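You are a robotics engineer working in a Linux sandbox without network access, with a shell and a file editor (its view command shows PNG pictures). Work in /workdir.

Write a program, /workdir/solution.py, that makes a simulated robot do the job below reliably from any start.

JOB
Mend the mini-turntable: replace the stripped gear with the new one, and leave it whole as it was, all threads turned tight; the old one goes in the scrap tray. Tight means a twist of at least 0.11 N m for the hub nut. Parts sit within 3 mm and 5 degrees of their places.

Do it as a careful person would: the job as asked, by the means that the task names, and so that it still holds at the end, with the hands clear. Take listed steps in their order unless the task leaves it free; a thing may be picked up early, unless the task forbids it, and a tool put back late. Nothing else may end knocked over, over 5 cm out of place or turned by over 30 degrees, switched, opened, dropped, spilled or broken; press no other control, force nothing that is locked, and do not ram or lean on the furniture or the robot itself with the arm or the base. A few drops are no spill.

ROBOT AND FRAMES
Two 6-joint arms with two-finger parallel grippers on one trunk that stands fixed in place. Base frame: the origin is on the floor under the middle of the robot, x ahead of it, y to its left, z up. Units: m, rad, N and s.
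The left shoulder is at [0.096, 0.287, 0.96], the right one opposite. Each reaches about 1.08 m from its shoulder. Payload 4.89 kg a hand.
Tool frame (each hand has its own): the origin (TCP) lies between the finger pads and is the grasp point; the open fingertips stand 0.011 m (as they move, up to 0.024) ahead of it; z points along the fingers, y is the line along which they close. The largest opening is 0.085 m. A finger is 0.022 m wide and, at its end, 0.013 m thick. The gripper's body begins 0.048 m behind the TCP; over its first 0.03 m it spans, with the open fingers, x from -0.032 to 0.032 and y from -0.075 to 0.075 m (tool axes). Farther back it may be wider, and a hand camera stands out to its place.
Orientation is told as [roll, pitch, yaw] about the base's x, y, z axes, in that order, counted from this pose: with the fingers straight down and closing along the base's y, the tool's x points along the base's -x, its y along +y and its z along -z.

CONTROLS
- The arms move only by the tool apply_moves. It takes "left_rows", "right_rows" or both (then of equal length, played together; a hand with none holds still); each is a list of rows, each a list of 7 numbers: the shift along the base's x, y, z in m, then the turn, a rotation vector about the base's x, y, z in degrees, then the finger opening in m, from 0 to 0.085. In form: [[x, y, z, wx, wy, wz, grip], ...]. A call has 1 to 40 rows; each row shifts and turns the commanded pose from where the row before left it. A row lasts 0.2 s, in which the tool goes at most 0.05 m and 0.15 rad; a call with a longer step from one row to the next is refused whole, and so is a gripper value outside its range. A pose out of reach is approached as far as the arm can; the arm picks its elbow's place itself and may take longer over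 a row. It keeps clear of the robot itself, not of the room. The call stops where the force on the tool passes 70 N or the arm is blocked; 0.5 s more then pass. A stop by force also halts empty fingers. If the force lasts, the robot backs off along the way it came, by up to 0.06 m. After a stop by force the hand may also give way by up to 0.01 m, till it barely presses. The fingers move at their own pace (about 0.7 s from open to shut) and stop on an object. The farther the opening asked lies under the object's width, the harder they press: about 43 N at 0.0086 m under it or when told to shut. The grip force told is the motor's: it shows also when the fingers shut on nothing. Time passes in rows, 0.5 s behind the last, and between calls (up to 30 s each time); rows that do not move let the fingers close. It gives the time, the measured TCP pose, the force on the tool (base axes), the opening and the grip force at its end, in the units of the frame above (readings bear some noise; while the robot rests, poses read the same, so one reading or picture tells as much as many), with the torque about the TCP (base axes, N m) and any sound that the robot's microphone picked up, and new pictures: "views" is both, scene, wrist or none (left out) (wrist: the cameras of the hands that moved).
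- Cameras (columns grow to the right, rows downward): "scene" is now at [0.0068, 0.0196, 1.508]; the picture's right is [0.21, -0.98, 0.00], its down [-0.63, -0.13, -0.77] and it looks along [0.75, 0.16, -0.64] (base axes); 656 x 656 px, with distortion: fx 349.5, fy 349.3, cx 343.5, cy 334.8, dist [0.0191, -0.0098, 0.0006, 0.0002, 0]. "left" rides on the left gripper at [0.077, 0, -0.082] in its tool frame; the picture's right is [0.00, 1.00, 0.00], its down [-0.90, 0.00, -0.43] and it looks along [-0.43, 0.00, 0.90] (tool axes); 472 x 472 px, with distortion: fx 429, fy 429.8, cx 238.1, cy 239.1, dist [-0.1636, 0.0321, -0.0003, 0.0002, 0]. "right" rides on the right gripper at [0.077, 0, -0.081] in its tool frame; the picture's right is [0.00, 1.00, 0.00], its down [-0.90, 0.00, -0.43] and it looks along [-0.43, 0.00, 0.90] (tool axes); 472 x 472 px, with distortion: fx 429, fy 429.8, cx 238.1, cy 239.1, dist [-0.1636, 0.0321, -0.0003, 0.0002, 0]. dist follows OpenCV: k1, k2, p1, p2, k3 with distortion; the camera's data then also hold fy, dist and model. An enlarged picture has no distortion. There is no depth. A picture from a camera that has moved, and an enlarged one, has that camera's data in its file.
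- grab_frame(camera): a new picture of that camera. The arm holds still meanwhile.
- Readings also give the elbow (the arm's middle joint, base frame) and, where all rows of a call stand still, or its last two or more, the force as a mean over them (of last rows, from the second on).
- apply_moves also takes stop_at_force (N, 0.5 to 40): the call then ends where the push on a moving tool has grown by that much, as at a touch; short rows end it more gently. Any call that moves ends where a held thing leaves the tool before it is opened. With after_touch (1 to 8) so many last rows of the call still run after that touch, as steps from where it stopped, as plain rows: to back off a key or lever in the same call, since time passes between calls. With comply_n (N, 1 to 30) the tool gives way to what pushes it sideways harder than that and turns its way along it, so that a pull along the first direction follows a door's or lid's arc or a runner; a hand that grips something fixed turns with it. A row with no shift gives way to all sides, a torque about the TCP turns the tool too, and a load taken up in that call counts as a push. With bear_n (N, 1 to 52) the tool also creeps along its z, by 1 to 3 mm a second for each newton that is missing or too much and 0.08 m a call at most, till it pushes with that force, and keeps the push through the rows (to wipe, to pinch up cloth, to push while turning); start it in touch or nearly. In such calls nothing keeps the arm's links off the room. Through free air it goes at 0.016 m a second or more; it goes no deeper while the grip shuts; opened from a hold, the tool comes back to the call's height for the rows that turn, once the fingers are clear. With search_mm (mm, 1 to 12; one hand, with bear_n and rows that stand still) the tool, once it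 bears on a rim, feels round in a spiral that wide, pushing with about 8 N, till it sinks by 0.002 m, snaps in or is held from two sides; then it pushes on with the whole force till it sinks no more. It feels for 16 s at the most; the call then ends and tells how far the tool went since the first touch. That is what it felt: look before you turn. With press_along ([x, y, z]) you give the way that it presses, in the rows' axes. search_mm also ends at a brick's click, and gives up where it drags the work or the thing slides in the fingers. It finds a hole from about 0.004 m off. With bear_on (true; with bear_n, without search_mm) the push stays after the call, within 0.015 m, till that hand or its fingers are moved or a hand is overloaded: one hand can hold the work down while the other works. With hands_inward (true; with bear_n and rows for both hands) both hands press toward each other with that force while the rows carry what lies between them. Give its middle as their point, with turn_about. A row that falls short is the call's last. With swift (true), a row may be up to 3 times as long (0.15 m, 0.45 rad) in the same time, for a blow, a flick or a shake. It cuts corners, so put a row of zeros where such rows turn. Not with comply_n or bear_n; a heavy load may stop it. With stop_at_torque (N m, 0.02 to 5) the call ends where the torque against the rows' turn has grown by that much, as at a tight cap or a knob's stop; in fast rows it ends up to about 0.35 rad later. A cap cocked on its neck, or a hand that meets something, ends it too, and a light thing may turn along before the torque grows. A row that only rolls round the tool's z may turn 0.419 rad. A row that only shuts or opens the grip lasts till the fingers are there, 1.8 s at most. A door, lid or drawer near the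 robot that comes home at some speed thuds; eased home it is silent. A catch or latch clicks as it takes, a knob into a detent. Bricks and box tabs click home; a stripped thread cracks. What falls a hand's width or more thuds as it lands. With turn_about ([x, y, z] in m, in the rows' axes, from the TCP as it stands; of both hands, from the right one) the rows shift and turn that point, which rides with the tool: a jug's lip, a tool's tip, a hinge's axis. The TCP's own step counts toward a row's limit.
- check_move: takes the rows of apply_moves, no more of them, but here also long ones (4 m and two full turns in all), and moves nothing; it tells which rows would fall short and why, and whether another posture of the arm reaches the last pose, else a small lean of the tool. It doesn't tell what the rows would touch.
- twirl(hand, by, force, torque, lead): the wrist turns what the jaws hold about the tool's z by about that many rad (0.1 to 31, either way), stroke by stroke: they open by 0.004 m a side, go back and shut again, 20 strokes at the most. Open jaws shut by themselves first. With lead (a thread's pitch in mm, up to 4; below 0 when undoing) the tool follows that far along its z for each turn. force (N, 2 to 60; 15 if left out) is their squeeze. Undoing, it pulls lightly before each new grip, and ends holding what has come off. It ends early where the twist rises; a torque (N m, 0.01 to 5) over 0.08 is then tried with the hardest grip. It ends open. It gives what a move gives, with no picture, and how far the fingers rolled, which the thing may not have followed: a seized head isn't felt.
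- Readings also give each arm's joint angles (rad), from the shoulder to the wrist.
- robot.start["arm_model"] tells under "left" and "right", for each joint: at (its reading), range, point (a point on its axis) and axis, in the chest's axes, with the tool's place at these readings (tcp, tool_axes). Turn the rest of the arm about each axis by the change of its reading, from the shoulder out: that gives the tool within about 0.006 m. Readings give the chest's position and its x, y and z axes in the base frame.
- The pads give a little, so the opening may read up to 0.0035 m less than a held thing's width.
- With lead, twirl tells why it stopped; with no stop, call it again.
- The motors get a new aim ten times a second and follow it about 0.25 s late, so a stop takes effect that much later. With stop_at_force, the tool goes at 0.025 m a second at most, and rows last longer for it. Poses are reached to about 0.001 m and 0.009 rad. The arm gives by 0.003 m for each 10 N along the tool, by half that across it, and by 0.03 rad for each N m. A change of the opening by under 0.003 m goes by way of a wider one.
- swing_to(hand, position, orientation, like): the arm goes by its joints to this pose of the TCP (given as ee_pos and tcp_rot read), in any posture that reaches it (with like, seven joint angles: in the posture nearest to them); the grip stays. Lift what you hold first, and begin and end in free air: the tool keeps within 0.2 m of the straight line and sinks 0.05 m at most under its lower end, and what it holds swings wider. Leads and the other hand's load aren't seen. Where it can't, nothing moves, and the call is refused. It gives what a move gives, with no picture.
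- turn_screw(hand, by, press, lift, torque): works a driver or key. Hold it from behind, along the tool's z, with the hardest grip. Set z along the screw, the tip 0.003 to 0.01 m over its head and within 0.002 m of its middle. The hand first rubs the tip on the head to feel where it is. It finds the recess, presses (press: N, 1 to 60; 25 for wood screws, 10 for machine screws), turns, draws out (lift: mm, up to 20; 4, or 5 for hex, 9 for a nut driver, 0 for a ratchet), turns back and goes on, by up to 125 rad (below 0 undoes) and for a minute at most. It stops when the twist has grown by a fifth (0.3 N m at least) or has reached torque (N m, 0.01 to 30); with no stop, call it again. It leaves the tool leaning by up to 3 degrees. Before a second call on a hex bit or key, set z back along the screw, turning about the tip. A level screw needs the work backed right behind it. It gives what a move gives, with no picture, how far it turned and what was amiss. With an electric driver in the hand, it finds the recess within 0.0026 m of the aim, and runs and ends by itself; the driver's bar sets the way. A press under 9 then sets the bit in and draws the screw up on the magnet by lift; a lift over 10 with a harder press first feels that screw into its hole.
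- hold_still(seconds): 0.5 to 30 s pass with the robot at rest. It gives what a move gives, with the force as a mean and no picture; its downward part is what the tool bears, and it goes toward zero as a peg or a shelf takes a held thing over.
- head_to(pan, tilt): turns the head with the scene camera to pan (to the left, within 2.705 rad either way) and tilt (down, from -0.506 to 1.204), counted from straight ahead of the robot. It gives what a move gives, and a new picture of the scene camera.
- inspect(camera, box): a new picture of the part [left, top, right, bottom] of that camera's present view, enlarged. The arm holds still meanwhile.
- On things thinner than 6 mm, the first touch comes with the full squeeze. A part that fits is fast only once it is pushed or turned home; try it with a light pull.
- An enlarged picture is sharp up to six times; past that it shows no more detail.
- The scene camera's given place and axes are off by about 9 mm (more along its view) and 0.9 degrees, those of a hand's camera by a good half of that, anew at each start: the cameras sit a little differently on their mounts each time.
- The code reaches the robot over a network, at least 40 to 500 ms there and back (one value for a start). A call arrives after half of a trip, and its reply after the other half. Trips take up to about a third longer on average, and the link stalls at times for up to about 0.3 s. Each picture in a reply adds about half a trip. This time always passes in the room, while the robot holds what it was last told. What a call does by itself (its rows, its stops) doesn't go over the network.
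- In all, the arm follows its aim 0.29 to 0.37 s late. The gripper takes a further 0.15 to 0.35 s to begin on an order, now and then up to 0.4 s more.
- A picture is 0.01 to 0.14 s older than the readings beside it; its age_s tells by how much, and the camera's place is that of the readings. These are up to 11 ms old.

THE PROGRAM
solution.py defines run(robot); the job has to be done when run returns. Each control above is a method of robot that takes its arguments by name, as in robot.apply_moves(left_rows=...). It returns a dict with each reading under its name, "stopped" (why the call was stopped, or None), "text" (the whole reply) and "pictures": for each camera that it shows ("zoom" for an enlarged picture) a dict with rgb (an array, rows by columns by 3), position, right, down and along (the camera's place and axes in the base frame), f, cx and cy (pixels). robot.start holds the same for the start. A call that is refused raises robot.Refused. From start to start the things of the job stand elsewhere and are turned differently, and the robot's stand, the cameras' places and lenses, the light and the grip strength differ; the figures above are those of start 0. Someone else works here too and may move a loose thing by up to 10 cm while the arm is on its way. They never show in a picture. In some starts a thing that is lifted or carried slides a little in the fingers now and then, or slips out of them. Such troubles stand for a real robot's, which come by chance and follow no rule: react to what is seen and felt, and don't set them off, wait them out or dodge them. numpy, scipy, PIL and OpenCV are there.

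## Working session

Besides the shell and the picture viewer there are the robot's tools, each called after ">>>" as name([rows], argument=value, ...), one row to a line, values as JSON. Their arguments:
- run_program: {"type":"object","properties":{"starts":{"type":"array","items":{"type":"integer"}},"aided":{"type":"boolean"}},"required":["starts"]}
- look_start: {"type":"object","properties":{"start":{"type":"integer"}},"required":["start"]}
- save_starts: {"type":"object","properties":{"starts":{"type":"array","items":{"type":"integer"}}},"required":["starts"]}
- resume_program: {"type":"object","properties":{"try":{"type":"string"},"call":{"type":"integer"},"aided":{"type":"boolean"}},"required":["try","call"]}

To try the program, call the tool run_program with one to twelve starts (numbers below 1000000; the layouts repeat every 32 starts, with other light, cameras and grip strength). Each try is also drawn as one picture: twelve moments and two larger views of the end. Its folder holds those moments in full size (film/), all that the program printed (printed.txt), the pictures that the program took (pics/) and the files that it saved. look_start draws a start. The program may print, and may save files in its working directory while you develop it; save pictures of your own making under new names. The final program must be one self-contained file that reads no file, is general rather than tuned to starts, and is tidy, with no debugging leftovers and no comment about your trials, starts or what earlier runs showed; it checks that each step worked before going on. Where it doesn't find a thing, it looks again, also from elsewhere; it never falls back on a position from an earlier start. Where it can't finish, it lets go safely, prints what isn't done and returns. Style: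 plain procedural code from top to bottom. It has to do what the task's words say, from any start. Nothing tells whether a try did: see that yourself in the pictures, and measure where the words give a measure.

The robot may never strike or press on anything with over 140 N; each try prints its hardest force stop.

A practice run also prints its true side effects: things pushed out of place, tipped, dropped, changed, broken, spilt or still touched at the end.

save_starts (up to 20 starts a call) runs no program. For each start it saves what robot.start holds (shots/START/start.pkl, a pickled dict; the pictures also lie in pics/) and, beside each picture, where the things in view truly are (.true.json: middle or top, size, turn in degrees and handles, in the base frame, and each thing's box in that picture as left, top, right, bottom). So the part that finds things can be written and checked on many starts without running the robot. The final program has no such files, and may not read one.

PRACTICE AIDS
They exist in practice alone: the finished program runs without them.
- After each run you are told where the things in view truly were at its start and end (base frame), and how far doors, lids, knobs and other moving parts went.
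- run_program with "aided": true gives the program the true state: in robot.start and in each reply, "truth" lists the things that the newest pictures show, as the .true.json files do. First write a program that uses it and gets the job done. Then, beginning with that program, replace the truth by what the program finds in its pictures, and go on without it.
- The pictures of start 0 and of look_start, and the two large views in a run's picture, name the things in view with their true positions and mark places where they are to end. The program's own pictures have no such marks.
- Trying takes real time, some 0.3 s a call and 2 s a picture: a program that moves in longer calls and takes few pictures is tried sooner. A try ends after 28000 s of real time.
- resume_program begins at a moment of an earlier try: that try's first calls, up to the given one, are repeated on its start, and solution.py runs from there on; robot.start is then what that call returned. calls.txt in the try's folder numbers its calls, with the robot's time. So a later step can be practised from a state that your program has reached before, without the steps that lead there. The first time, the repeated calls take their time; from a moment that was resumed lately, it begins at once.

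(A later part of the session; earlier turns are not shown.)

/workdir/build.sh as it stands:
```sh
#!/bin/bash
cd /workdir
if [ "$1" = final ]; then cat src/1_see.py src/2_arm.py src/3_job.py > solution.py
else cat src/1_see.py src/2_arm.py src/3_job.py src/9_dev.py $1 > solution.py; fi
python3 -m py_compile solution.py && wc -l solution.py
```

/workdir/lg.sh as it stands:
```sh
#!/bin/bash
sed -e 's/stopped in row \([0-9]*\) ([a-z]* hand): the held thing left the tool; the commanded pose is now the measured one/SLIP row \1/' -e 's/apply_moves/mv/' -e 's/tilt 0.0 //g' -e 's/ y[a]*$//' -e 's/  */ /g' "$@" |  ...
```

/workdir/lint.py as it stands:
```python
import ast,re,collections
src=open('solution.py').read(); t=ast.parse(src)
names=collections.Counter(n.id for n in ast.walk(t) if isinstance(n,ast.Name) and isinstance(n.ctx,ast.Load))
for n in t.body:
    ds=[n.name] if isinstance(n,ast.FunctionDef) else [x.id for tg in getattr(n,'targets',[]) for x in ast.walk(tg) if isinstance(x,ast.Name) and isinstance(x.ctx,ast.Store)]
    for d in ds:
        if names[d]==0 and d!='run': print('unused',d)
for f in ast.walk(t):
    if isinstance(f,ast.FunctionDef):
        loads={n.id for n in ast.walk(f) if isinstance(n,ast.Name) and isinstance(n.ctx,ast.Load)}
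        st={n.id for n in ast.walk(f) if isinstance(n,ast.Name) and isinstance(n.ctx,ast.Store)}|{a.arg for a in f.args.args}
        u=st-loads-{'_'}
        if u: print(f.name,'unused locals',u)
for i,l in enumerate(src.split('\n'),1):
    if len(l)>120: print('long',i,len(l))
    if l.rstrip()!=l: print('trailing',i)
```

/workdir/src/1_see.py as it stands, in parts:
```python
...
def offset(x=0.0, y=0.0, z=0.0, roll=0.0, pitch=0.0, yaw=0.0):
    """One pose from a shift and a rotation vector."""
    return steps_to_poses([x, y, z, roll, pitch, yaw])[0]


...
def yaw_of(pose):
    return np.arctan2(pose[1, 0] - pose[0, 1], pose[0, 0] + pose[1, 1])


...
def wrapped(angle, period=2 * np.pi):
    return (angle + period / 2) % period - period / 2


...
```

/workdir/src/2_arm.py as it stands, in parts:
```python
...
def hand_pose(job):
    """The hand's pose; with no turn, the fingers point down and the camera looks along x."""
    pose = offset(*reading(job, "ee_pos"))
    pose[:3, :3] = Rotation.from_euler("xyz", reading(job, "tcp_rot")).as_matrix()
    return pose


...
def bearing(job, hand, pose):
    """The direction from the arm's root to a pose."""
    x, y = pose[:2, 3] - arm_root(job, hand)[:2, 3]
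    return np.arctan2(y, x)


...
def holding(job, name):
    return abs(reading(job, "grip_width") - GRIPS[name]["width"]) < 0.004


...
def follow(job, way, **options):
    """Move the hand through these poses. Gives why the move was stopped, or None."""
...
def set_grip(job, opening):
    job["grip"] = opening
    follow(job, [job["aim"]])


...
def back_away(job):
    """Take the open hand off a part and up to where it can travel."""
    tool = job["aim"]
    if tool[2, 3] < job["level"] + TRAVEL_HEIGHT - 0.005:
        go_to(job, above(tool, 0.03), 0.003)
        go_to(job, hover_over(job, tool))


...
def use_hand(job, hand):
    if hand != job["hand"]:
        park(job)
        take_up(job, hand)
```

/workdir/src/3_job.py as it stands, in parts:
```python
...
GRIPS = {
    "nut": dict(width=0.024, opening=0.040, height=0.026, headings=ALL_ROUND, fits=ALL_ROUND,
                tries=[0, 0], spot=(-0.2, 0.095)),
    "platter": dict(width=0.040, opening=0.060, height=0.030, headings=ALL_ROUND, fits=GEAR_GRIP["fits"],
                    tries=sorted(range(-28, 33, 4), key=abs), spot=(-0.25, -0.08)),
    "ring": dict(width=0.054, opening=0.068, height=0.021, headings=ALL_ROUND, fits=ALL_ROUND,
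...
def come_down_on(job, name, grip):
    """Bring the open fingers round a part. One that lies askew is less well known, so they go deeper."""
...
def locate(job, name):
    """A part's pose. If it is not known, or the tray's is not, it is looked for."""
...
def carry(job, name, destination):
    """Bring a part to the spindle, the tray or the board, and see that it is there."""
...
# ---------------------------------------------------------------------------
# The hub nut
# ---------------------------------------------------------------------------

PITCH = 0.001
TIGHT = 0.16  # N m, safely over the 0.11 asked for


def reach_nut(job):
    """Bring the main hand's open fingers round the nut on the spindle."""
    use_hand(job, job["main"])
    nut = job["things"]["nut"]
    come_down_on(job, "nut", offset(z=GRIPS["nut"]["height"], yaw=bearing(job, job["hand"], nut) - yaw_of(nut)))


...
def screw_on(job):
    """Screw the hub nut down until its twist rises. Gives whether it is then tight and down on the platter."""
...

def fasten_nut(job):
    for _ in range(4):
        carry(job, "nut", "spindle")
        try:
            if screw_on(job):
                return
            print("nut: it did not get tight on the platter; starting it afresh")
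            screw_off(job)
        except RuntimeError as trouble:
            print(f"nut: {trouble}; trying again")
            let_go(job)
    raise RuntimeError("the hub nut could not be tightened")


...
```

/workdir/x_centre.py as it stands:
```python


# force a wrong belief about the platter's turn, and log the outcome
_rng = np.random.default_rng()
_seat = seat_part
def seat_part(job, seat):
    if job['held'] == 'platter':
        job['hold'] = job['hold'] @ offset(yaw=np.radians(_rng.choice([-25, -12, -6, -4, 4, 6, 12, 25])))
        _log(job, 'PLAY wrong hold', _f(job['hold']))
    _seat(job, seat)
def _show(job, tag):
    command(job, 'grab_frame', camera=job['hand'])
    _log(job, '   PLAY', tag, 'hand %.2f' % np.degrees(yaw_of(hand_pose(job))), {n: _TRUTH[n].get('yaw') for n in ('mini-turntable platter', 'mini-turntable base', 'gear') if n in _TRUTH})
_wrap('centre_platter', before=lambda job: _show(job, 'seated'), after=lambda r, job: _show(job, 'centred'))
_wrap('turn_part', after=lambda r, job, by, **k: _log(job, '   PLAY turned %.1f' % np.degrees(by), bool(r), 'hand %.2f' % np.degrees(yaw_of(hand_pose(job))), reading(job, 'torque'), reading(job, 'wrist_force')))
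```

```bash
cd /workdir && ./lg.sh runs/031_start13/log.txt | grep -B4 -A4 "did not get hold"; ./lg.sh runs/032_start19/log.txt | grep -B3 -A4 "did not get hold"; cp src_bak4/3_job.py src/3_job.py && python3 - <<'E'
p='src/3_job.py'
s=open(p).read()
def rep(old,new,n=1):
    global s
    assert s.count(old)==n,(old,s.count(old))
    s=s.replace(old,new)
rep('''# The hub nut
# ---------------------------------------------------------------------------

PITCH = 0.001
TIGHT = 0.16  # N m, safely over the 0.11 asked for


def reach_nut(job):
    """Bring the main hand's open fingers round the nut on the spindle."""
    use_hand(job, job["main"])
    nut = job["things"]["nut"]
    come_down_on(job, "nut", offset(z=GRIPS["nut"]["height"], yaw=bearing(job, job["hand"], nut) - yaw_of(nut)))
''','''# Turning the platter and the hub nut
# ---------------------------------------------------------------------------

SOCKET_PLAY = np.radians(4.5)  # of the platter on the gear's hub, to either side
PITCH = 0.001
TIGHT = 0.16  # N m, safely over the 0.11 asked for


def reach_round(job, name):
    """Bring the main hand's open fingers round the platter's hub or the nut on the spindle."""
    part = locate(job, name)
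    use_hand(job, job["main"])
    come_down_on(job, name, offset(z=GRIPS[name]["height"], yaw=bearing(job, job["hand"], part) - yaw_of(part)))


def turn_platter(job, by, **options):
    """Turn the hand slowly about the platter's axis. Gives why that was stopped, or None."""
    platter = job["things"]["platter"]
    grip = np.linalg.inv(platter) @ job["aim"]
    turns = np.linspace(0, by, int(abs(by) / 0.012) + 2)[1:]
    return follow(job, [platter @ offset(yaw=turn) @ grip for turn in turns], **options)


def centre_platter(job):
    """Feel for both ends of the platter's play, since no picture shows its turn, and leave it midway.

    On the way back it goes past the middle, to bring the gear to the middle of its own play.
    """
    reach_round(job, "platter")
    set_grip(job, 0)
    if not holding(job, "platter"):
        raise RuntimeError("the fingers did not get hold of the platter")
    ends = []
    for way in (1, -1):
        if not turn_platter(job, way * np.radians(22), stop_at_torque=0.1):
            raise RuntimeError("the platter does not engage the gear")
        ends.append(yaw_of(hand_pose(job)))
        turn_platter(job, -way * SOCKET_PLAY)
    turn_platter(job, wrapped(ends[0] - ends[1]) / 2)
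    turn_platter(job, -SOCKET_PLAY)
    set_grip(job, GRIPS["platter"]["opening"])
    back_away(job)
''')
rep('    reach_nut(job)\n','    reach_round(job, "nut")\n',2)
rep('''def fasten_nut(job):
    for _ in range(4):
        carry(job, "nut", "spindle")
        try:
            if screw_on(job):
''','''def fasten_nut(job):
    """Set the nut on the spindle, centre the platter under it and screw the nut tight."""
    for _ in range(4):
        carry(job, "nut", "spindle")
        try:
            centre_platter(job)
            if screw_on(job):
''')
open(p,'w').write(s)
E
sed -i "s/_wrap('turn_part'/_wrap('turn_platter'/" x_centre.py; ./build.sh final && python3 lint.py; ./build.sh x_centre.py
```

```text
[159 583s] axis (760.1 158.7 765.0) yaw -45.0 q[0.93] TRUE [0.76, 0.159] foot 0.765 yaw -45.0 tilt 0
[159 583s] confirm ring True (760.9 159.1 807.0) yaw -45.1 q[0.84] TRUE [0.761, 0.159] foot 0.807 yaw -45.0 tilt 0
[159 583s] CARRY platter spindle
[161 587s] confirm platter True (526.9 279.4 765.0) yaw -45.0 q[0.94] TRUE [0.527, 0.279] foot 0.765 yaw -45.0 tilt 0
platter: the fingers did not get hold of it; trying again
[168 601s] FALLEN platter (526.9 279.4 765.0) yaw -45.0 tilt 0.0
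 any way (623.5 264.5 765.7) yaw -54.4 tilt 0.2 0.95 
[175 616s] found platter (623.5 264.5 765.7) yaw -45.0 TRUE [0.623, 0.265] foot 0.765 yaw -45.0 tilt 0
[177 635s] confirm platter True (623.3 264.7 765.7) yaw -45.0 q[0.94] TRUE [0.623, 0.265] foot 0.765 yaw -45.0 tilt 0
[99 420s] confirm old gear True (773.6 -38.4 765.1) yaw -45.0 q[0.63] TRUE [0.773, -0.04] foot 0.765 yaw -45.0 tilt 0
[115 477s] calibrated right (773.7 -38.6 765.1) yaw -45.1 [-76.5 1.9 88.2] q[0.0, 0.57, 0.0, 0.0, 0.0] TRUE [0.793, 0.263] foot 0.765 yaw 99.0 tilt 0
[119 489s] confirm old gear True (773.6 -39.0 765.1) yaw -45.3 q[0.58] TRUE [0.773, -0.04] foot 0.765 yaw -45.0 tilt 0
old gear: the fingers did not get hold of it; trying again
[127 505s] FALLEN old gear (773.6 -39.0 765.1) yaw -45.3 tilt 0.0
 any way (746.3 7.7 764.5) yaw -161.1 0.6 
[137 529s] found old gear (746.3 7.7 764.5) yaw -161.1 TRUE [0.745, 0.007] foot 0.765 yaw -41.0 tilt 0
[141 570s] confirm old gear True (746.3 7.3 764.5) yaw -161.5 q[0.62] TRUE [0.745, 0.007] foot 0.765 yaw -41.0 tilt 0
1617 solution.py
1693 solution.py
```

>>> run_program(starts=[0,4,7,16,17,19,20,29], aided=true)

```text
start 0: the program ran to its end; ended at 866 s after 248 calls; force stops 0; side effects: none; picture: runs/033_start0/film.png
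truly, at the start (base frame, m): gear middle [0.873, 0.115, 0.781], turned 114.0 degrees; mini-turntable platter middle [0.796, 0.265, 0.826], turned -45.0 degrees; hub nut middle [0.796, 0.265, 0.844], turned -45.0 degrees; scrap tray top [0.99, 0.07, 0.769], turned -45.0 degrees; mini-turntable base middle [0.796, 0.265, 0.807], turned -45.0 degrees; repair board middle [0.781, 0.251, 0.756], turned -45.0 degrees; yellow painting t-shirt middle [0.664, 0.759, 0.784]
truly, at the end (base frame, m): mini-turntable platter middle [0.795, 0.265, 0.826], turned -45.0 degrees; hub nut middle [0.796, 0.265, 0.844], turned 169.0 degrees; stripped gear middle [0.991, 0.072, 0.785], turned 105.0 degrees; scrap tray top [0.99, 0.07, 0.769], turned -45.0 degrees
Done: the new gear is in, the hub nut is tight and the stripped gear lies in the scrap tray.
real 1561 s, cpu 47 s, calls 248

start 4: the program ran to its end; ended at 731 s after 196 calls; force stops 0; side effects: none; picture: runs/033_start4/film.png
truly, at the start (base frame, m): gear middle [0.479, -0.527, 0.781], turned 170.0 degrees; mini-turntable platter middle [0.6, -0.425, 0.826], turned -90.0 degrees; hub nut middle [0.6, -0.425, 0.844], turned -90.0 degrees; scrap tray top [0.595, -0.585, 0.769], turned 10.0 degrees; scrap tray middle [0.595, -0.585, 0.776], turned 10.0 degrees; mini-turntable base middle [0.6, -0.425, 0.807], turned -90.0 degrees; repair board middle [0.58, -0.425, 0.756], turned -90.0 degrees
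truly, at the end (base frame, m): mini-turntable platter middle [0.6, -0.425, 0.826], turned -90.0 degrees; hub nut middle [0.6, -0.425, 0.844], turned 49.0 degrees; stripped gear middle [0.592, -0.585, 0.785], turned -80.0 degrees; scrap tray top [0.595, -0.585, 0.769], turned 10.0 degrees; mini-turntable base middle [0.6, -0.425, 0.807], turned -90.0 degrees; repair board middle [0.58, -0.425, 0.756], turned -90.0 degrees; scrap tray middle [0.595, -0.585, 0.776], turned 10.0 degrees
Done: the new gear is in, the hub nut is tight and the stripped gear lies in the scrap tray.
real 1388 s, cpu 36 s, calls 196

start 7: the program ran to its end; ended at 875 s after 246 calls; force stops 0; side effects: none; picture: runs/033_start7/film.png
truly, at the start (base frame, m): gear middle [0.78, -0.121, 0.781], turned -41.0 degrees; mini-turntable platter middle [0.796, 0.053, 0.826], turned -45.0 degrees; hub nut middle [0.796, 0.053, 0.844], turned -45.0 degrees; scrap tray top [0.9, -0.072, 0.769], turned 8.0 degrees; mini-turntable base middle [0.796, 0.053, 0.807], turned -45.0 degrees; yellow painting t-shirt middle [0.664, 0.547, 0.784]; repair board middle [0.781, 0.039, 0.756], turned -45.0 degrees
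truly, at the end (base frame, m): mini-turntable platter middle [0.795, 0.052, 0.826], turned -45.0 degrees; hub nut middle [0.795, 0.053, 0.844], turned 159.0 degrees; stripped gear middle [0.901, -0.073, 0.785], turned 8.0 degrees; scrap tray top [0.9, -0.072, 0.769], turned 8.0 degrees; yellow painting t-shirt middle [0.664, 0.547, 0.784]
platter: it slipped out of the fingers; trying again
Done: the new gear is in, the hub nut is tight and the stripped gear lies in the scrap tray.
real 1528 s, cpu 59 s, calls 246

start 16: the program ran to its end; ended at 765 s after 207 calls; force stops 0; side effects: none; picture: runs/033_start16/film.png
truly, at the start (base frame, m): gear middle [0.458, -0.487, 0.781], turned -157.0 degrees; mini-turntable platter middle [0.6, -0.375, 0.826], turned -90.0 degrees; hub nut middle [0.6, -0.375, 0.844], turned -90.0 degrees; scrap tray top [0.611, -0.525, 0.769], turned 9.0 degrees; scrap tray middle [0.611, -0.525, 0.776], turned 9.0 degrees; mini-turntable base middle [0.6, -0.375, 0.807], turned -90.0 degrees; repair board middle [0.58, -0.375, 0.756], turned -90.0 degrees
truly, at the end (base frame, m): mini-turntable platter middle [0.6, -0.375, 0.826], turned -90.0 degrees; hub nut middle [0.6, -0.375, 0.844], turned 154.0 degrees; stripped gear middle [0.609, -0.526, 0.785], turned -81.0 degrees; scrap tray top [0.611, -0.525, 0.769], turned 9.0 degrees; mini-turntable base middle [0.6, -0.375, 0.807], turned -90.0 degrees; repair board middle [0.58, -0.375, 0.756], turned -90.0 degrees; scrap tray middle [0.611, -0.525, 0.776], turned 9.0 degrees
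Done: the new gear is in, the hub nut is tight and the stripped gear lies in the scrap tray.
real 1397 s, cpu 35 s, calls 207

start 17: the program ran to its end; ended at 813 s after 220 calls; force stops 0; side effects: none; picture: runs/033_start17/film.png
truly, at the start (base frame, m): gear middle [0.828, 0.003, 0.781], turned 33.0 degrees; mini-turntable platter middle [0.76, 0.23, 0.826], turned -45.0 degrees; hub nut middle [0.76, 0.23, 0.844], turned -45.0 degrees; scrap tray top [0.873, 0.148, 0.769], turned -134.0 degrees; mini-turntable base middle [0.76, 0.23, 0.807], turned -45.0 degrees; repair board middle [0.746, 0.216, 0.756], turned -45.0 degrees
truly, at the end (base frame, m): mini-turntable platter middle [0.76, 0.23, 0.826], turned -45.0 degrees; hub nut middle [0.76, 0.23, 0.844], turned 174.0 degrees; stripped gear middle [0.87, 0.145, 0.785], turned -44.0 degrees; scrap tray top [0.873, 0.148, 0.769], turned -134.0 degrees
Done: the new gear is in, the hub nut is tight and the stripped gear lies in the scrap tray.
real 1502 s, cpu 37 s, calls 220

start 19: the program ran to its end; ended at 1133 s after 320 calls; force stops 0; side effects: none; picture: runs/033_start19/film.png
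truly, at the start (base frame, m): gear middle [0.846, -0.103, 0.781], turned -135.0 degrees; mini-turntable platter middle [0.866, 0.053, 0.826], turned -45.0 degrees; hub nut middle [0.866, 0.053, 0.844], turned -45.0 degrees; scrap tray top [1.061, -0.142, 0.769], turned -45.0 degrees; yellow painting t-shirt middle [0.735, 0.547, 0.784]; mini-turntable base middle [0.866, 0.053, 0.807], turned -45.0 degrees; repair board middle [0.852, 0.039, 0.756], turned -45.0 degrees
truly, at the end (base frame, m): mini-turntable platter middle [0.866, 0.053, 0.826], turned -45.0 degrees; hub nut middle [0.866, 0.053, 0.844], turned -103.0 degrees; stripped gear middle [1.061, -0.141, 0.785], turned 15.0 degrees; scrap tray top [1.061, -0.142, 0.769], turned -45.0 degrees
Done: the new gear is in, the hub nut is tight and the stripped gear lies in the scrap tray.
real 1898 s, cpu 63 s, calls 320

start 20: the program ran to its end; ended at 924 s after 263 calls; force stops 0; side effects: none; picture: runs/033_start20/film.png
truly, at the start (base frame, m): gear middle [0.895, 0.106, 0.781], turned -72.0 degrees; mini-turntable platter middle [0.831, 0.23, 0.826], turned -45.0 degrees; hub nut middle [0.831, 0.23, 0.844], turned -45.0 degrees; scrap tray top [0.966, 0.015, 0.769], turned 64.0 degrees
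truly, at the end (base frame, m): mini-turntable platter middle [0.83, 0.229, 0.826], turned -45.0 degrees; hub nut middle [0.831, 0.229, 0.844], turned -92.0 degrees; stripped gear middle [0.967, 0.015, 0.785], turned 93.0 degrees; scrap tray top [0.966, 0.015, 0.769], turned 64.0 degrees
Done: the new gear is in, the hub nut is tight and the stripped gear lies in the scrap tray.
real 1715 s, cpu 47 s, calls 263

start 29: the program ran to its end; ended at 790 s after 221 calls; force stops 0; side effects: none; picture: runs/033_start29/film.png
truly, at the start (base frame, m): gear middle [0.82, -0.011, 0.781], turned 149.0 degrees; mini-turntable platter middle [0.796, 0.194, 0.826], turned -45.0 degrees; hub nut middle [0.796, 0.194, 0.844], turned -45.0 degrees; scrap tray top [0.905, 0.083, 0.769], turned -116.0 degrees; yellow painting t-shirt middle [0.664, 0.689, 0.784]
truly, at the end (base frame, m): mini-turntable platter middle [0.795, 0.195, 0.826], turned -45.0 degrees; hub nut middle [0.795, 0.195, 0.844], turned -115.0 degrees; stripped gear middle [0.906, 0.082, 0.785], turned 63.0 degrees; scrap tray top [0.905, 0.083, 0.769], turned -116.0 degrees
Done: the new gear is in, the hub nut is tight and the stripped gear lies in the scrap tray.
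real 1522 s, cpu 44 s, calls 221
```

```bash
cd /workdir; for d in runs/033_*; do echo == $d; ./lg.sh $d/log.txt | awk '/PLAY wrong/{print} /PLAY seated/{p=1} /twirl/{p=0} p' | grep -v axis | sed -e "s/mini-turntable //g" | cut -c1-130; done
```

```text
== runs/033_start0
[155 510s] PLAY wrong hold (-0.1 0.1 -30.5) yaw -55.0 tilt 0.0
[215 649s] PLAY seated hand -165.41 {'platter': -41.0, 'base': -45.0, 'gear': 137.0}
[217 655s] confirm platter True (795.3 264.6 815.0) yaw -65.5 q[0.91] TRUE [0.795, 0.264] foot 0.815 yaw -41.0 tilt 0
[221 662s] mv (795.4 264.4 845.0) yaw -8.6 tilt 0.2 w 40.9 stopped in row 8 (left hand): the torque grew by the amount asked; the 
[221 662s] PLAY turned 22.0 True hand -8.59 [0.01, -0.01, -0.05] [0.4, -0.6, 0.7]
[222 664s] PLAY turned -4.5 False hand -12.78 [0.02, 0.01, -0.01] [0.2, 0.6, 0.1]
[223 669s] mv (795.2 264.7 844.9) yaw -23.9 w 40.9 stopped in row 18 (left hand): the torque grew by the amount asked; the command
[223 669s] PLAY turned -22.0 True hand -23.89 [0.07, 0.0, 0.06] [0.8, 0.1, 0.3]
[224 671s] PLAY turned 4.5 False hand -19.71 [-0.02, -0.03, 0.01] [0.2, -0.3, 0.8]
[225 674s] PLAY turned 7.6 False hand -11.80 [-0.04, 0.0, 0.0] [-0.6, 0.4, 0.0]
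[226 677s] PLAY turned -4.5 False hand -16.21 [0.0, 0.04, 0.03] [0.5, -0.4, 0.1]
[230 681s] PLAY centred hand -16.21 {'platter': -45.0, 'base': -45.0, 'gear': 135.0}
[230 681s] TIGHTEN
[232 682s] confirm nut True (795.5 264.7 843.9) yaw -45.4 q[0.95] TRUE [0.796, 0.265] foot 0.843 yaw 162.0 tilt 0
== runs/033_start16
[150 502s] PLAY wrong hold (-0.6 0.1 -30.0) yaw -126.0 tilt 0.0
[173 547s] PLAY seated hand 150.40 {'platter': -84.0, 'base': -90.0, 'gear': -148.0}
[175 553s] confirm platter True (599.7 -375.8 815.2) yaw -89.7 q[0.82] TRUE [0.6, -0.376] foot 0.815 yaw -84.0 tilt 0
[179 561s] mv (599.5 -375.7 845.5) yaw 5.6 tilt 0.2 w 40.8 stopped in row 4 (right hand): the torque grew by the amount asked; the
[179 561s] PLAY turned 22.0 True hand 5.61 [-0.01, 0.01, -0.03] [-0.4, -0.5, 1.2]
[180 563s] PLAY turned -4.5 False hand 1.09 [0.03, 0.03, 0.02] [-0.6, -0.3, 2.2]
[181 567s] mv (599.4 -375.1 845.5) yaw -9.6 tilt 0.1 w 40.8 stopped in row 18 (right hand): the torque grew by the amount asked; t
[181 567s] PLAY turned -22.0 True hand -9.63 [-0.06, -0.02, 0.06] [-0.1, 0.3, 0.3]
[182 570s] PLAY turned 4.5 False hand -5.21 [0.01, -0.04, 0.0] [0.7, 0.1, -0.2]
[183 573s] PLAY turned 7.6 False hand 2.41 [0.02, -0.03, -0.04] [-0.2, 0.3, -0.2]
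[184 576s] PLAY turned -4.5 False hand -1.78 [-0.01, 0.06, 0.01] [-1.0, -2.9, 0.0]
[188 580s] PLAY centred hand -1.78 {'platter': -90.0, 'base': -90.0, 'gear': -150.0}
[188 580s] TIGHTEN
[190 582s] confirm nut True (599.9 -375.3 842.9) yaw -89.6 q[0.9] TRUE [0.6, -0.375] foot 0.843 yaw 149.0 tilt 0
== runs/033_start17
[150 510s] PLAY wrong hold (-0.2 0.0 -30.6) yaw -42.0 tilt 0.0
[186 587s] PLAY seated hand -165.01 {'platter': -41.0, 'base': -45.0, 'gear': 17.0}
[188 594s] confirm platter True (760.2 229.5 815.0) yaw -53.0 q[0.9] TRUE [0.76, 0.229] foot 0.815 yaw -41.0 tilt 0
[192 603s] mv (760.8 229.1 845.6) yaw -11.5 tilt 0.1 w 40.8 stopped in row 8 (left hand): the torque grew by the amount asked; the
[192 603s] PLAY turned 22.0 True hand -11.52 [-0.03, 0.01, -0.09] [0.0, -0.4, -0.3]
[193 605s] PLAY turned -4.5 False hand -15.93 [-0.05, -0.01, 0.03] [-0.4, 0.6, 0.4]
[194 609s] mv (760.5 229.4 845.6) yaw -26.8 tilt 0.2 w 40.8 stopped in row 18 (left hand): the torque grew by the amount asked; th
[194 609s] PLAY turned -22.0 True hand -26.81 [0.0, 0.01, 0.04] [-0.5, -1.2, -0.6]
[195 612s] PLAY turned 4.5 False hand -22.52 [0.04, -0.01, -0.04] [-0.1, 0.2, 0.0]
[196 615s] PLAY turned 7.6 False hand -14.90 [0.02, 0.02, 0.0] [1.2, -0.4, 0.1]
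[197 618s] PLAY turned -4.5 False hand -19.08 [0.02, -0.02, 0.05] [-0.1, 0.0, -0.3]
[201 622s] PLAY centred hand -19.08 {'platter': -45.0, 'base': -45.0, 'gear': 15.0}
[201 622s] TIGHTEN
[203 624s] confirm nut True (760.0 229.6 842.9) yaw -45.0 q[0.87] TRUE [0.76, 0.229] foot 0.843 yaw 167.0 tilt 0
== runs/033_start19
[207 686s] PLAY wrong hold (1.0 0.2 -29.9) yaw -5.0 tilt 0.0
[278 884s] PLAY seated hand 134.53 {'platter': -50.0, 'base': -45.0, 'gear': -107.0}
[281 893s] confirm platter True (866.5 53.8 815.6) yaw -24.9 q[0.92] TRUE [0.866, 0.054] foot 0.815 yaw -50.0 tilt 0
[285 906s] mv (866.0 53.5 846.3) yaw -12.0 tilt 0.3 w 40.8 stopped in row 19 (left hand): the torque grew by the amount asked; the
[285 906s] PLAY turned 22.0 True hand -12.03 [-0.01, 0.02, -0.07] [0.9, 0.1, 0.4]
[286 909s] PLAY turned -4.5 False hand -16.39 [-0.07, 0.02, 0.0] [-0.6, -2.4, -0.3]
[287 913s] mv (865.7 53.8 846.3) yaw -27.1 tilt 0.3 w 40.8 stopped in row 18 (left hand): the torque grew by the amount asked; the
[287 913s] PLAY turned -22.0 True hand -27.10 [-0.02, 0.0, 0.08] [0.7, -0.6, 0.4]
[288 916s] PLAY turned 4.5 False hand -22.80 [-0.01, 0.02, -0.02] [2.0, -2.5, -1.9]
[289 919s] PLAY turned 7.5 False hand -15.18 [0.02, 0.01, 0.0] [-1.1, 2.9, -0.1]
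[290 922s] PLAY turned -4.5 False hand -19.71 [0.0, -0.01, 0.03] [3.3, -1.0, 0.3]
[294 927s] PLAY centred hand -19.71 {'platter': -45.0, 'base': -45.0, 'gear': -105.0}
[294 927s] TIGHTEN
[296 929s] confirm nut True (865.7 53.7 844.7) yaw -75.4 q[0.92] TRUE [0.866, 0.053] foot 0.843 yaw -109.0 tilt 0
== runs/033_start20
[163 543s] PLAY wrong hold (-0.1 0.0 -30.2) yaw -5.0 tilt 0.0
[228 700s] PLAY seated hand -164.90 {'platter': -50.0, 'base': -45.0, 'gear': -46.0}
[230 706s] confirm platter True (831.0 229.3 815.0) yaw -25.1 q[0.89] TRUE [0.831, 0.229] foot 0.815 yaw -50.0 tilt 0
[234 717s] mv (830.5 229.0 845.0) yaw -1.4 tilt 0.3 w 40.7 stopped in row 20 (left hand): the torque grew by the amount asked; the
[234 717s] PLAY turned 22.0 True hand -1.43 [0.06, 0.0, -0.07] [-0.5, 0.3, -0.3]
[235 720s] PLAY turned -4.5 False hand -5.73 [0.02, 0.0, 0.01] [-0.6, 0.7, 0.0]
[236 724s] mv (830.1 229.5 845.0) yaw -17.1 tilt 0.4 w 40.7 stopped in row 18 (left hand): the torque grew by the amount asked; th
[236 724s] PLAY turned -22.0 True hand -17.07 [0.02, -0.01, 0.09] [-0.2, 0.6, -0.7]
[237 727s] PLAY turned 4.5 False hand -12.89 [0.01, -0.03, -0.01] [0.6, 1.0, -0.3]
[238 730s] PLAY turned 7.8 False hand -5.10 [0.04, 0.03, 0.01] [-0.9, -1.3, -0.8]
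[239 732s] PLAY turned -4.5 False hand -9.40 [0.01, -0.01, 0.0] [0.9, 0.0, 0.2]
[243 737s] PLAY centred hand -9.40 {'platter': -45.0, 'base': -45.0, 'gear': -45.0}
[243 737s] TIGHTEN
[245 738s] confirm nut True (830.6 229.5 844.2) yaw -44.9 q[0.87] TRUE [0.831, 0.229] foot 0.843 yaw -92.0 tilt 0
== runs/033_start29
[154 505s] PLAY wrong hold (-0.3 0.1 -30.9) yaw -42.0 tilt 0.0
[188 577s] PLAY seated hand 135.22 {'platter': -41.0, 'base': -45.0, 'gear': 136.0}
[190 583s] confirm platter True (795.4 194.2 814.5) yaw -52.8 q[0.92] TRUE [0.795, 0.194] foot 0.815 yaw -41.0 tilt 0
[194 590s] mv (795.8 194.1 844.4) yaw -13.4 tilt 0.2 w 40.7 stopped in row 7 (left hand): the torque grew by the amount asked; the
[194 590s] PLAY turned 22.0 True hand -13.41 [0.05, 0.02, -0.08] [-0.9, 0.7, 0.2]
[195 592s] PLAY turned -4.5 False hand -17.59 [0.01, -0.03, -0.02] [-0.4, 0.1, -1.3]
[196 597s] mv (795.4 194.5 844.4) yaw -28.6 tilt 0.2 w 40.7 stopped in row 18 (left hand): the torque grew by the amount asked; th
[196 597s] PLAY turned -22.0 True hand -28.65 [0.02, -0.01, 0.08] [-0.2, -1.1, 0.4]
[197 599s] PLAY turned 4.5 False hand -24.41 [0.01, -0.01, -0.01] [0.3, -0.7, -0.2]
[198 602s] PLAY turned 7.6 False hand -16.73 [-0.04, -0.01, 0.04] [0.3, 0.2, -0.5]
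[199 605s] PLAY turned -4.5 False hand -20.80 [0.02, -0.03, 0.01] [0.3, 0.0, 0.6]
[203 608s] PLAY centred hand -21.31 {'platter': -45.0, 'base': -45.0, 'gear': 135.0}
[203 608s] TIGHTEN
[205 610s] confirm nut True (795.4 194.4 843.0) yaw -74.8 q[0.92] TRUE [0.796, 0.194] foot 0.843 yaw -122.0 tilt 0
== runs/033_start4
[140 472s] PLAY wrong hold (0.1 -0.0 -30.1) yaw -124.0 tilt 0.0
[163 513s] PLAY seated hand 149.71 {'platter': -85.0, 'base': -90.0, 'gear': 152.0}
[165 519s] confirm platter True (599.3 -425.5 814.6) yaw -89.3 q[0.84] TRUE [0.599, -0.426] foot 0.815 yaw -85.0 tilt 0
[169 527s] mv (599.5 -425.6 844.9) yaw 2.5 tilt 0.2 w 40.7 stopped in row 7 (right hand): the torque grew by the amount asked; the
[169 527s] PLAY turned 22.0 True hand 2.52 [0.0, -0.03, -0.02] [0.5, -0.4, 0.3]
[170 530s] PLAY turned -4.5 False hand -1.89 [-0.02, -0.01, -0.01] [0.4, -0.3, -0.2]
[171 534s] mv (599.6 -425.1 844.9) yaw -13.2 tilt 0.2 w 40.7 stopped in row 19 (right hand): the torque grew by the amount asked; 
[171 534s] PLAY turned -22.0 True hand -13.18 [-0.02, 0.0, 0.09] [0.3, -0.3, 0.5]
[172 536s] PLAY turned 4.5 False hand -9.00 [-0.03, 0.03, 0.0] [-0.1, -0.4, -0.1]
[173 540s] PLAY turned 7.8 False hand -0.97 [0.04, 0.01, -0.06] [0.2, -0.3, 0.2]
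[174 542s] PLAY turned -4.5 False hand -5.33 [0.01, -0.01, 0.02] [-0.1, -0.2, -0.2]
[178 546s] PLAY centred hand -5.33 {'platter': -90.0, 'base': -90.0, 'gear': 150.0}
[178 546s] TIGHTEN
[180 548s] confirm nut True (599.1 -425.3 843.8) yaw -90.3 q[0.87] TRUE [0.6, -0.425] foot 0.843 yaw 43.0 tilt 0
== runs/033_start7
[178 576s] PLAY wrong hold (-0.5 -0.0 -30.3) yaw -42.0 tilt 0.0
[211 648s] PLAY seated hand 134.82 {'platter': -41.0, 'base': -45.0, 'gear': -44.0}
[213 654s] confirm platter True (794.8 52.5 815.2) yaw -53.0 q[0.91] TRUE [0.795, 0.053] foot 0.815 yaw -41.0 tilt 0
[219 665s] mv (794.6 52.6 846.1) yaw -22.3 tilt 0.3 w 39.7 stopped in row 9 (left hand): the torque grew by the amount asked; the 
[219 665s] PLAY turned 22.0 True hand -22.29 [0.0, 0.04, -0.14] [0.9, -0.2, 0.2]
[220 668s] PLAY turned -4.5 False hand -26.70 [0.0, -0.04, 0.03] [-0.5, -0.4, -0.5]
[221 672s] mv (794.4 53.0 846.1) yaw -38.1 tilt 0.3 w 39.7 stopped in row 18 (left hand): the torque grew by the amount asked; the
[221 672s] PLAY turned -22.0 True hand -38.10 [0.0, 0.01, 0.07] [-0.7, 0.6, -0.5]
[222 674s] PLAY turned 4.5 False hand -33.69 [-0.02, 0.03, -0.03] [0.6, -0.1, 0.6]
[223 678s] PLAY turned 7.9 False hand -25.78 [-0.04, 0.01, -0.01] [-0.1, -0.2, 0.5]
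[224 680s] PLAY turned -4.5 False hand -29.97 [-0.04, 0.01, -0.01] [-0.5, 0.8, 0.1]
[228 685s] PLAY centred hand -29.97 {'platter': -45.0, 'base': -45.0, 'gear': -45.0}
[228 685s] TIGHTEN
[230 687s] confirm nut True (795.4 51.9 842.8) yaw -75.2 q[0.91] TRUE [0.795, 0.053] foot 0.843 yaw 149.0 tilt 0
```

```bash
cd /workdir && ./build.sh final && python3 lint.py; rm -rf src_bak5; cp -r src src_bak5; cp solution.py solution_v034.py; grep -n -i -E "truth|open\(|pickle|debug|trial|start [0-9]" solution.py; awk '/^# Turning the platter/{p=1} /^# The job/{p=0} p' solution.py
```

```text
1617 solution.py
# Turning the platter and the hub nut
# ---------------------------------------------------------------------------

SOCKET_PLAY = np.radians(4.5)  # of the platter on the gear's hub, to either side
PITCH = 0.001
TIGHT = 0.16  # N m, safely over the 0.11 asked for


def reach_round(job, name):
    """Bring the main hand's open fingers round the platter's hub or the nut on the spindle."""
    part = locate(job, name)
    use_hand(job, job["main"])
    come_down_on(job, name, offset(z=GRIPS[name]["height"], yaw=bearing(job, job["hand"], part) - yaw_of(part)))


def turn_platter(job, by, **options):
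    """Turn the hand slowly about the platter's axis. Gives why that was stopped, or None."""
    platter = job["things"]["platter"]
    grip = np.linalg.inv(platter) @ job["aim"]
    turns = np.linspace(0, by, int(abs(by) / 0.012) + 2)[1:]
    return follow(job, [platter @ offset(yaw=turn) @ grip for turn in turns], **options)


def centre_platter(job):
    """Feel for both ends of the platter's play, since no picture shows its turn, and leave it midway.

    On the way back it goes past the middle, to bring the gear to the middle of its own play.
    """
    reach_round(job, "platter")
    set_grip(job, 0)
    if not holding(job, "platter"):
        raise RuntimeError("the fingers did not get hold of the platter")
    ends = []
    for way in (1, -1):
        if not turn_platter(job, way * np.radians(22), stop_at_torque=0.1):
            raise RuntimeError("the platter does not engage the gear")
        ends.append(yaw_of(hand_pose(job)))
        turn_platter(job, -way * SOCKET_PLAY)
    turn_platter(job, wrapped(ends[0] - ends[1]) / 2)
    turn_platter(job, -SOCKET_PLAY)
    set_grip(job, GRIPS["platter"]["opening"])
    back_away(job)


def turn_nut(job, by, rise, **options):
    """Twirl the nut, which stands so far over its seat. Gives why that stopped and the nut's travel."""
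    nut = job["things"]["nut"]
    height = job["level"] + SEATS["nut"] + np.clip(rise, 0, PILOT) + GRIPS["nut"]["height"]
    go_to(job, offset(*nut[:2, 3], height, yaw=bearing(job, job["hand"], nut)), 0.0015)
    lead = float(1000 * PITCH * np.sign(by))
    reply = command(job, "twirl", hand=job["hand"], by=by, force=30, lead=lead, **options)
    job["grip"], job["aim"] = GRIPS["nut"]["opening"], hand_pose(job)
    return str(reply["stopped"]), abs(reply["fingers rolled"]) * PITCH / (2 * np.pi)


def screw_off(job):
    """Undo the hub nut until it comes off its thread; it is then held."""
    reach_round(job, "nut")
    rise, grip = 0.0, offset(z=GRIPS["nut"]["height"])
    for _ in range(6):
        why, travel = turn_nut(job, -14, rise)
        rise += travel
        if "come off" in why:
            job["things"]["nut"] = hand_pose(job) @ np.linalg.inv(grip)
            shut_on(job, "nut", grip)
            return
    raise RuntimeError("it does not come off")


def screw_on(job):
    """Screw the hub nut down until its twist rises. Gives whether it is then tight and down on the platter."""
    reach_round(job, "nut")
    rise, tight = PILOT, False
    for _ in range(6):
        why, travel = turn_nut(job, 14, rise, torque=TIGHT)
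        rise, tight = rise - travel, "torque asked for" in why
        if tight:
            break
    back_away(job)
    confirm(job, "nut", look(job))
    return tight and job["things"]["nut"][2, 3] < job["level"] + SEATS["nut"] + 0.002


def undo_nut(job):
    for _ in range(4):
        nut = locate(job, "nut")
        try:
            if on_spindle(job, nut):
                screw_off(job)
            return
        except RuntimeError as trouble:
            print(f"nut: {trouble}; trying again")
            let_go(job)
    raise RuntimeError("the hub nut could not be undone")


def fasten_nut(job):
    """Set the nut on the spindle, centre the platter under it and screw the nut tight."""
    for _ in range(4):
        carry(job, "nut", "spindle")
        try:
            centre_platter(job)
            if screw_on(job):
                return
            print("nut: it did not get tight on the platter; starting it afresh")
            screw_off(job)
        except RuntimeError as trouble:
            print(f"nut: {trouble}; trying again")
            let_go(job)
    raise RuntimeError("the hub nut could not be tightened")


# ---------------------------------------------------------------------------
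```

>>> run_program(starts=[20000,20001,20002,20003,20004,20005,20006,20007,20008,20009,20010,20011], aided=false)

```text
start 20000: the program ran to its end; ended at 866 s after 223 calls; force stops 0; side effects: none; picture: runs/034_start20000/film.png
truly, at the start (base frame, m): gear middle [0.873, 0.115, 0.781], turned 114.0 degrees; mini-turntable platter middle [0.796, 0.265, 0.826], turned -45.0 degrees; hub nut middle [0.796, 0.265, 0.844], turned -45.0 degrees; scrap tray top [0.99, 0.07, 0.769], turned -45.0 degrees
truly, at the end (base frame, m): mini-turntable platter middle [0.795, 0.265, 0.826], turned -45.0 degrees; hub nut middle [0.795, 0.265, 0.844], turned 173.0 degrees; stripped gear middle [0.992, 0.072, 0.785], turned 105.0 degrees; scrap tray top [0.99, 0.07, 0.769], turned -45.0 degrees
Done: the new gear is in, the hub nut is tight and the stripped gear lies in the scrap tray.

start 20001: the program ran to its end; ended at 954 s after 272 calls; force stops 0; side effects: none; picture: runs/034_start20001/film.png
truly, at the start (base frame, m): gear middle [0.874, -0.085, 0.781], turned 144.0 degrees; mini-turntable platter middle [0.796, 0.124, 0.826], turned -45.0 degrees; hub nut middle [0.796, 0.124, 0.844], turned -45.0 degrees; scrap tray top [0.99, -0.071, 0.769], turned -45.0 degrees; mini-turntable base middle [0.796, 0.124, 0.807], turned -45.0 degrees; yellow painting t-shirt middle [0.664, 0.618, 0.784]; repair board middle [0.781, 0.109, 0.756], turned -45.0 degrees
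truly, at the end (base frame, m): mini-turntable platter middle [0.796, 0.124, 0.826], turned -45.0 degrees; hub nut middle [0.796, 0.124, 0.844], turned 146.0 degrees; stripped gear middle [0.987, -0.068, 0.785], turned -135.0 degrees; scrap tray top [0.99, -0.071, 0.769], turned -45.0 degrees
new gear: it slipped out of the fingers; trying again
Done: the new gear is in, the hub nut is tight and the stripped gear lies in the scrap tray.

start 20002: the program ran to its end; ended at 817 s after 219 calls; force stops 0; side effects: none; picture: runs/034_start20002/film.png
truly, at the start (base frame, m): gear middle [0.703, 0.116, 0.781], turned 148.0 degrees; mini-turntable platter middle [0.76, 0.23, 0.826], turned -45.0 degrees; hub nut middle [0.76, 0.23, 0.844], turned -45.0 degrees; scrap tray top [0.955, 0.035, 0.769], turned -45.0 degrees; scrap tray middle [0.955, 0.035, 0.776], turned -45.0 degrees
truly, at the end (base frame, m): mini-turntable platter middle [0.76, 0.229, 0.826], turned -45.0 degrees; hub nut middle [0.76, 0.229, 0.844], turned 174.0 degrees; stripped gear middle [0.955, 0.036, 0.785], turned 75.0 degrees; scrap tray top [0.955, 0.035, 0.769], turned -45.0 degrees
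Done: the new gear is in, the hub nut is tight and the stripped gear lies in the scrap tray.

start 20003: the program ran to its end; ended at 825 s after 210 calls; force stops 0; side effects: none; picture: runs/034_start20003/film.png
truly, at the start (base frame, m): gear middle [0.767, 0.047, 0.781], turned 158.0 degrees; mini-turntable platter middle [0.831, 0.159, 0.826], turned -45.0 degrees; hub nut middle [0.831, 0.159, 0.844], turned -45.0 degrees; scrap tray top [0.907, -0.09, 0.769], turned -52.0 degrees; mini-turntable base middle [0.831, 0.159, 0.807], turned -45.0 degrees; repair board middle [0.817, 0.145, 0.756], turned -45.0 degrees
truly, at the end (base frame, m): mini-turntable platter middle [0.83, 0.158, 0.826], turned -45.0 degrees; hub nut middle [0.831, 0.159, 0.844], turned 137.0 degrees; stripped gear middle [0.907, -0.089, 0.785], turned 98.0 degrees; scrap tray top [0.907, -0.09, 0.769], turned -52.0 degrees
Done: the new gear is in, the hub nut is tight and the stripped gear lies in the scrap tray.

start 20004: the program ran to its end; ended at 846 s after 216 calls; force stops 0; side effects: none; picture: runs/034_start20004/film.png
truly, at the start (base frame, m): gear middle [0.479, -0.527, 0.781], turned 170.0 degrees; mini-turntable platter middle [0.6, -0.425, 0.826], turned -90.0 degrees; hub nut middle [0.6, -0.425, 0.844], turned -90.0 degrees; scrap tray top [0.595, -0.585, 0.769], turned 10.0 degrees; scrap tray middle [0.595, -0.585, 0.776], turned 10.0 degrees; yellow painting t-shirt middle [0.857, 0.018, 0.784]; mini-turntable base middle [0.6, -0.425, 0.807], turned -90.0 degrees; repair board middle [0.58, -0.425, 0.756], turned -90.0 degrees
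truly, at the end (base frame, m): mini-turntable platter middle [0.6, -0.425, 0.826], turned -90.0 degrees; hub nut middle [0.6, -0.425, 0.844], turned 171.0 degrees; stripped gear middle [0.594, -0.585, 0.785], turned -82.0 degrees; scrap tray top [0.595, -0.585, 0.769], turned 10.0 degrees; mini-turntable base middle [0.6, -0.425, 0.807], turned -90.0 degrees; repair board middle [0.58, -0.425, 0.756], turned -90.0 degrees; scrap tray middle [0.595, -0.585, 0.776], turned 10.0 degrees
nut: it slipped out of the fingers; trying again
Done: the new gear is in, the hub nut is tight and the stripped gear lies in the scrap tray.

start 20005: the program ran to its end; ended at 854 s after 251 calls; force stops 0; side effects: none; picture: runs/034_start20005/film.png
truly, at the start (base frame, m): gear middle [0.427, -0.433, 0.781], turned -14.0 degrees; mini-turntable platter middle [0.55, -0.425, 0.826], turned -90.0 degrees; hub nut middle [0.55, -0.425, 0.844], turned -90.0 degrees; scrap tray top [0.518, -0.622, 0.769], turned -79.0 degrees; scrap tray middle [0.518, -0.622, 0.776], turned -79.0 degrees; mini-turntable base middle [0.55, -0.425, 0.807], turned -90.0 degrees; repair board middle [0.53, -0.425, 0.756], turned -90.0 degrees; yellow painting t-shirt middle [0.807, 0.018, 0.784]
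truly, at the end (base frame, m): mini-turntable platter middle [0.551, -0.425, 0.826], turned -90.0 degrees; hub nut middle [0.55, -0.425, 0.844], turned 142.0 degrees; stripped gear middle [0.516, -0.624, 0.785], turned -79.0 degrees; scrap tray top [0.518, -0.622, 0.769], turned -79.0 degrees; mini-turntable base middle [0.55, -0.425, 0.807], turned -90.0 degrees; repair board middle [0.53, -0.425, 0.756], turned -90.0 degrees; scrap tray middle [0.518, -0.622, 0.776], turned -79.0 degrees; top tool cabinet drawer middle [0.719, 0.6, 0.872], slid to 0.0 (shut 0.0, open 0.375)
truly, parts that move: top tool cabinet drawer slides from 0 (shut) to 375 (open) mm: 0 at the start, 0 to 0 on the way, 0 at the end
new gear: the fingers did not get hold of it; trying again
Done: the new gear is in, the hub nut is tight and the stripped gear lies in the scrap tray.

start 20006: the program ran to its end; ended at 778 s after 221 calls; force stops 0; side effects: none; picture: runs/034_start20006/film.png
truly, at the start (base frame, m): gear middle [0.769, -0.101, 0.781], turned -1.0 degrees; mini-turntable platter middle [0.796, 0.053, 0.826], turned -45.0 degrees; hub nut middle [0.796, 0.053, 0.844], turned -45.0 degrees; scrap tray top [0.88, -0.166, 0.769], turned -109.0 degrees; yellow painting t-shirt middle [0.664, 0.547, 0.784]
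truly, at the end (base frame, m): mini-turntable platter middle [0.795, 0.054, 0.826], turned -45.0 degrees; hub nut middle [0.795, 0.053, 0.844], turned -102.0 degrees; stripped gear middle [0.88, -0.166, 0.785], turned 41.0 degrees; scrap tray top [0.88, -0.166, 0.769], turned -109.0 degrees; glue bottle middle [0.235, 0.768, 1.047], turned -10.0 degrees; yellow painting t-shirt middle [0.664, 0.547, 0.784]
Done: the new gear is in, the hub nut is tight and the stripped gear lies in the scrap tray.

start 20007: the program ran to its end; ended at 822 s after 218 calls; force stops 0; side effects: none; picture: runs/034_start20007/film.png
truly, at the start (base frame, m): gear middle [0.78, -0.121, 0.781], turned -41.0 degrees; mini-turntable platter middle [0.796, 0.053, 0.826], turned -45.0 degrees; hub nut middle [0.796, 0.053, 0.844], turned -45.0 degrees; scrap tray top [0.9, -0.072, 0.769], turned 8.0 degrees; yellow painting t-shirt middle [0.664, 0.547, 0.784]; mini-turntable base middle [0.796, 0.053, 0.807], turned -45.0 degrees; repair board middle [0.781, 0.039, 0.756], turned -45.0 degrees; turntable leaflet middle [1.054, 0.281, 0.873], turned -43.0 degrees
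truly, at the end (base frame, m): mini-turntable platter middle [0.795, 0.053, 0.826], turned -45.0 degrees; hub nut middle [0.795, 0.053, 0.844], turned 159.0 degrees; stripped gear middle [0.899, -0.071, 0.785], turned -142.0 degrees; scrap tray top [0.9, -0.072, 0.769], turned 8.0 degrees; yellow painting t-shirt middle [0.664, 0.547, 0.784]
Done: the new gear is in, the hub nut is tight and the stripped gear lies in the scrap tray.

start 20008: the program ran to its end; ended at 932 s after 269 calls; force stops 0; side effects: none; picture: runs/034_start20008/film.png
truly, at the start (base frame, m): gear middle [0.821, -0.067, 0.781], turned -107.0 degrees; mini-turntable platter middle [0.76, 0.159, 0.826], turned -45.0 degrees; hub nut middle [0.76, 0.159, 0.844], turned -45.0 degrees; scrap tray top [0.955, -0.036, 0.769], turned -45.0 degrees; mini-turntable base middle [0.76, 0.159, 0.807], turned -45.0 degrees; repair board middle [0.746, 0.145, 0.756], turned -45.0 degrees
truly, at the end (base frame, m): mini-turntable platter middle [0.76, 0.159, 0.826], turned -45.0 degrees; hub nut middle [0.76, 0.159, 0.844], turned -113.0 degrees; stripped gear middle [0.956, -0.035, 0.785], turned 105.0 degrees; scrap tray top [0.955, -0.036, 0.769], turned -45.0 degrees
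bridge: it slipped out of the fingers; trying again
platter: it has slid in the fingers; trying again
Done: the new gear is in, the hub nut is tight and the stripped gear lies in the scrap tray.

start 20009: the program ran to its end; ended at 878 s after 250 calls; force stops 0; side effects: none; picture: runs/034_start20009/film.png
truly, at the start (base frame, m): gear middle [0.83, -0.18, 0.781], turned -49.0 degrees; mini-turntable platter middle [0.796, 0.053, 0.826], turned -45.0 degrees; hub nut middle [0.796, 0.053, 0.844], turned -45.0 degrees; scrap tray top [0.99, -0.142, 0.769], turned -45.0 degrees; mini-turntable base middle [0.796, 0.053, 0.807], turned -45.0 degrees
truly, at the end (base frame, m): mini-turntable platter middle [0.795, 0.053, 0.826], turned -45.0 degrees; hub nut middle [0.795, 0.053, 0.844], turned -103.0 degrees; stripped gear middle [0.992, -0.144, 0.785], turned 75.0 degrees; scrap tray top [0.99, -0.142, 0.769], turned -45.0 degrees; yellow painting t-shirt middle [0.664, 0.547, 0.784]
Done: the new gear is in, the hub nut is tight and the stripped gear lies in the scrap tray.

start 20010: the program ran to its end; ended at 1160 s after 286 calls; force stops 0; side effects: none; picture: runs/034_start20010/film.png
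truly, at the start (base frame, m): gear middle [0.839, -0.107, 0.781], turned -137.0 degrees; mini-turntable platter middle [0.796, 0.124, 0.826], turned -45.0 degrees; hub nut middle [0.796, 0.124, 0.844], turned -45.0 degrees; scrap tray top [0.99, -0.071, 0.769], turned -45.0 degrees; mini-turntable base middle [0.796, 0.124, 0.807], turned -45.0 degrees; yellow painting t-shirt middle [0.664, 0.618, 0.784]
truly, at the end (base frame, m): gear middle [0.839, -0.107, 0.781], turned -137.0 degrees; gear bridge middle [0.698, 0.256, 0.768], turned -45.0 degrees; slip ring middle [0.637, 0.346, 0.769], turned -46.0 degrees; mini-turntable platter middle [0.562, 0.242, 0.776], turned -48.0 degrees; hub nut middle [0.72, 0.331, 0.772], turned 95.0 degrees; stripped gear middle [0.988, -0.069, 0.785], turned -135.0 degrees; scrap tray top [0.99, -0.071, 0.769], turned -45.0 degrees
old gear: the old gear is not where it was expected; trying again
old gear: the old gear is not where it was expected; trying again
Stopped: the old gear is lost.
Not done: laying the stripped gear in the scrap tray; putting the turntable together with the new gear; tightening the hub nut; a last look at the scrap tray

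start 20011: the program ran to its end; ended at 829 s after 235 calls; force stops 0; side effects: none; picture: runs/034_start20011/film.png
truly, at the start (base frame, m): gear middle [0.88, 0.017, 0.781], turned 113.0 degrees; mini-turntable platter middle [0.76, 0.088, 0.826], turned -45.0 degrees; hub nut middle [0.76, 0.088, 0.844], turned -45.0 degrees; scrap tray top [0.816, -0.089, 0.769], turned -47.0 degrees; scrap tray middle [0.816, -0.089, 0.776], turned -47.0 degrees; mini-turntable base middle [0.76, 0.088, 0.807], turned -45.0 degrees; repair board middle [0.746, 0.074, 0.756], turned -45.0 degrees
truly, at the end (base frame, m): mini-turntable platter middle [0.76, 0.088, 0.826], turned -44.0 degrees; hub nut middle [0.761, 0.088, 0.844], turned -105.0 degrees; stripped gear middle [0.817, -0.09, 0.785], turned 43.0 degrees; scrap tray top [0.816, -0.089, 0.769], turned -47.0 degrees; yellow painting t-shirt middle [0.629, 0.583, 0.784]
Done: the new gear is in, the hub nut is tight and the stripped gear lies in the scrap tray.
```

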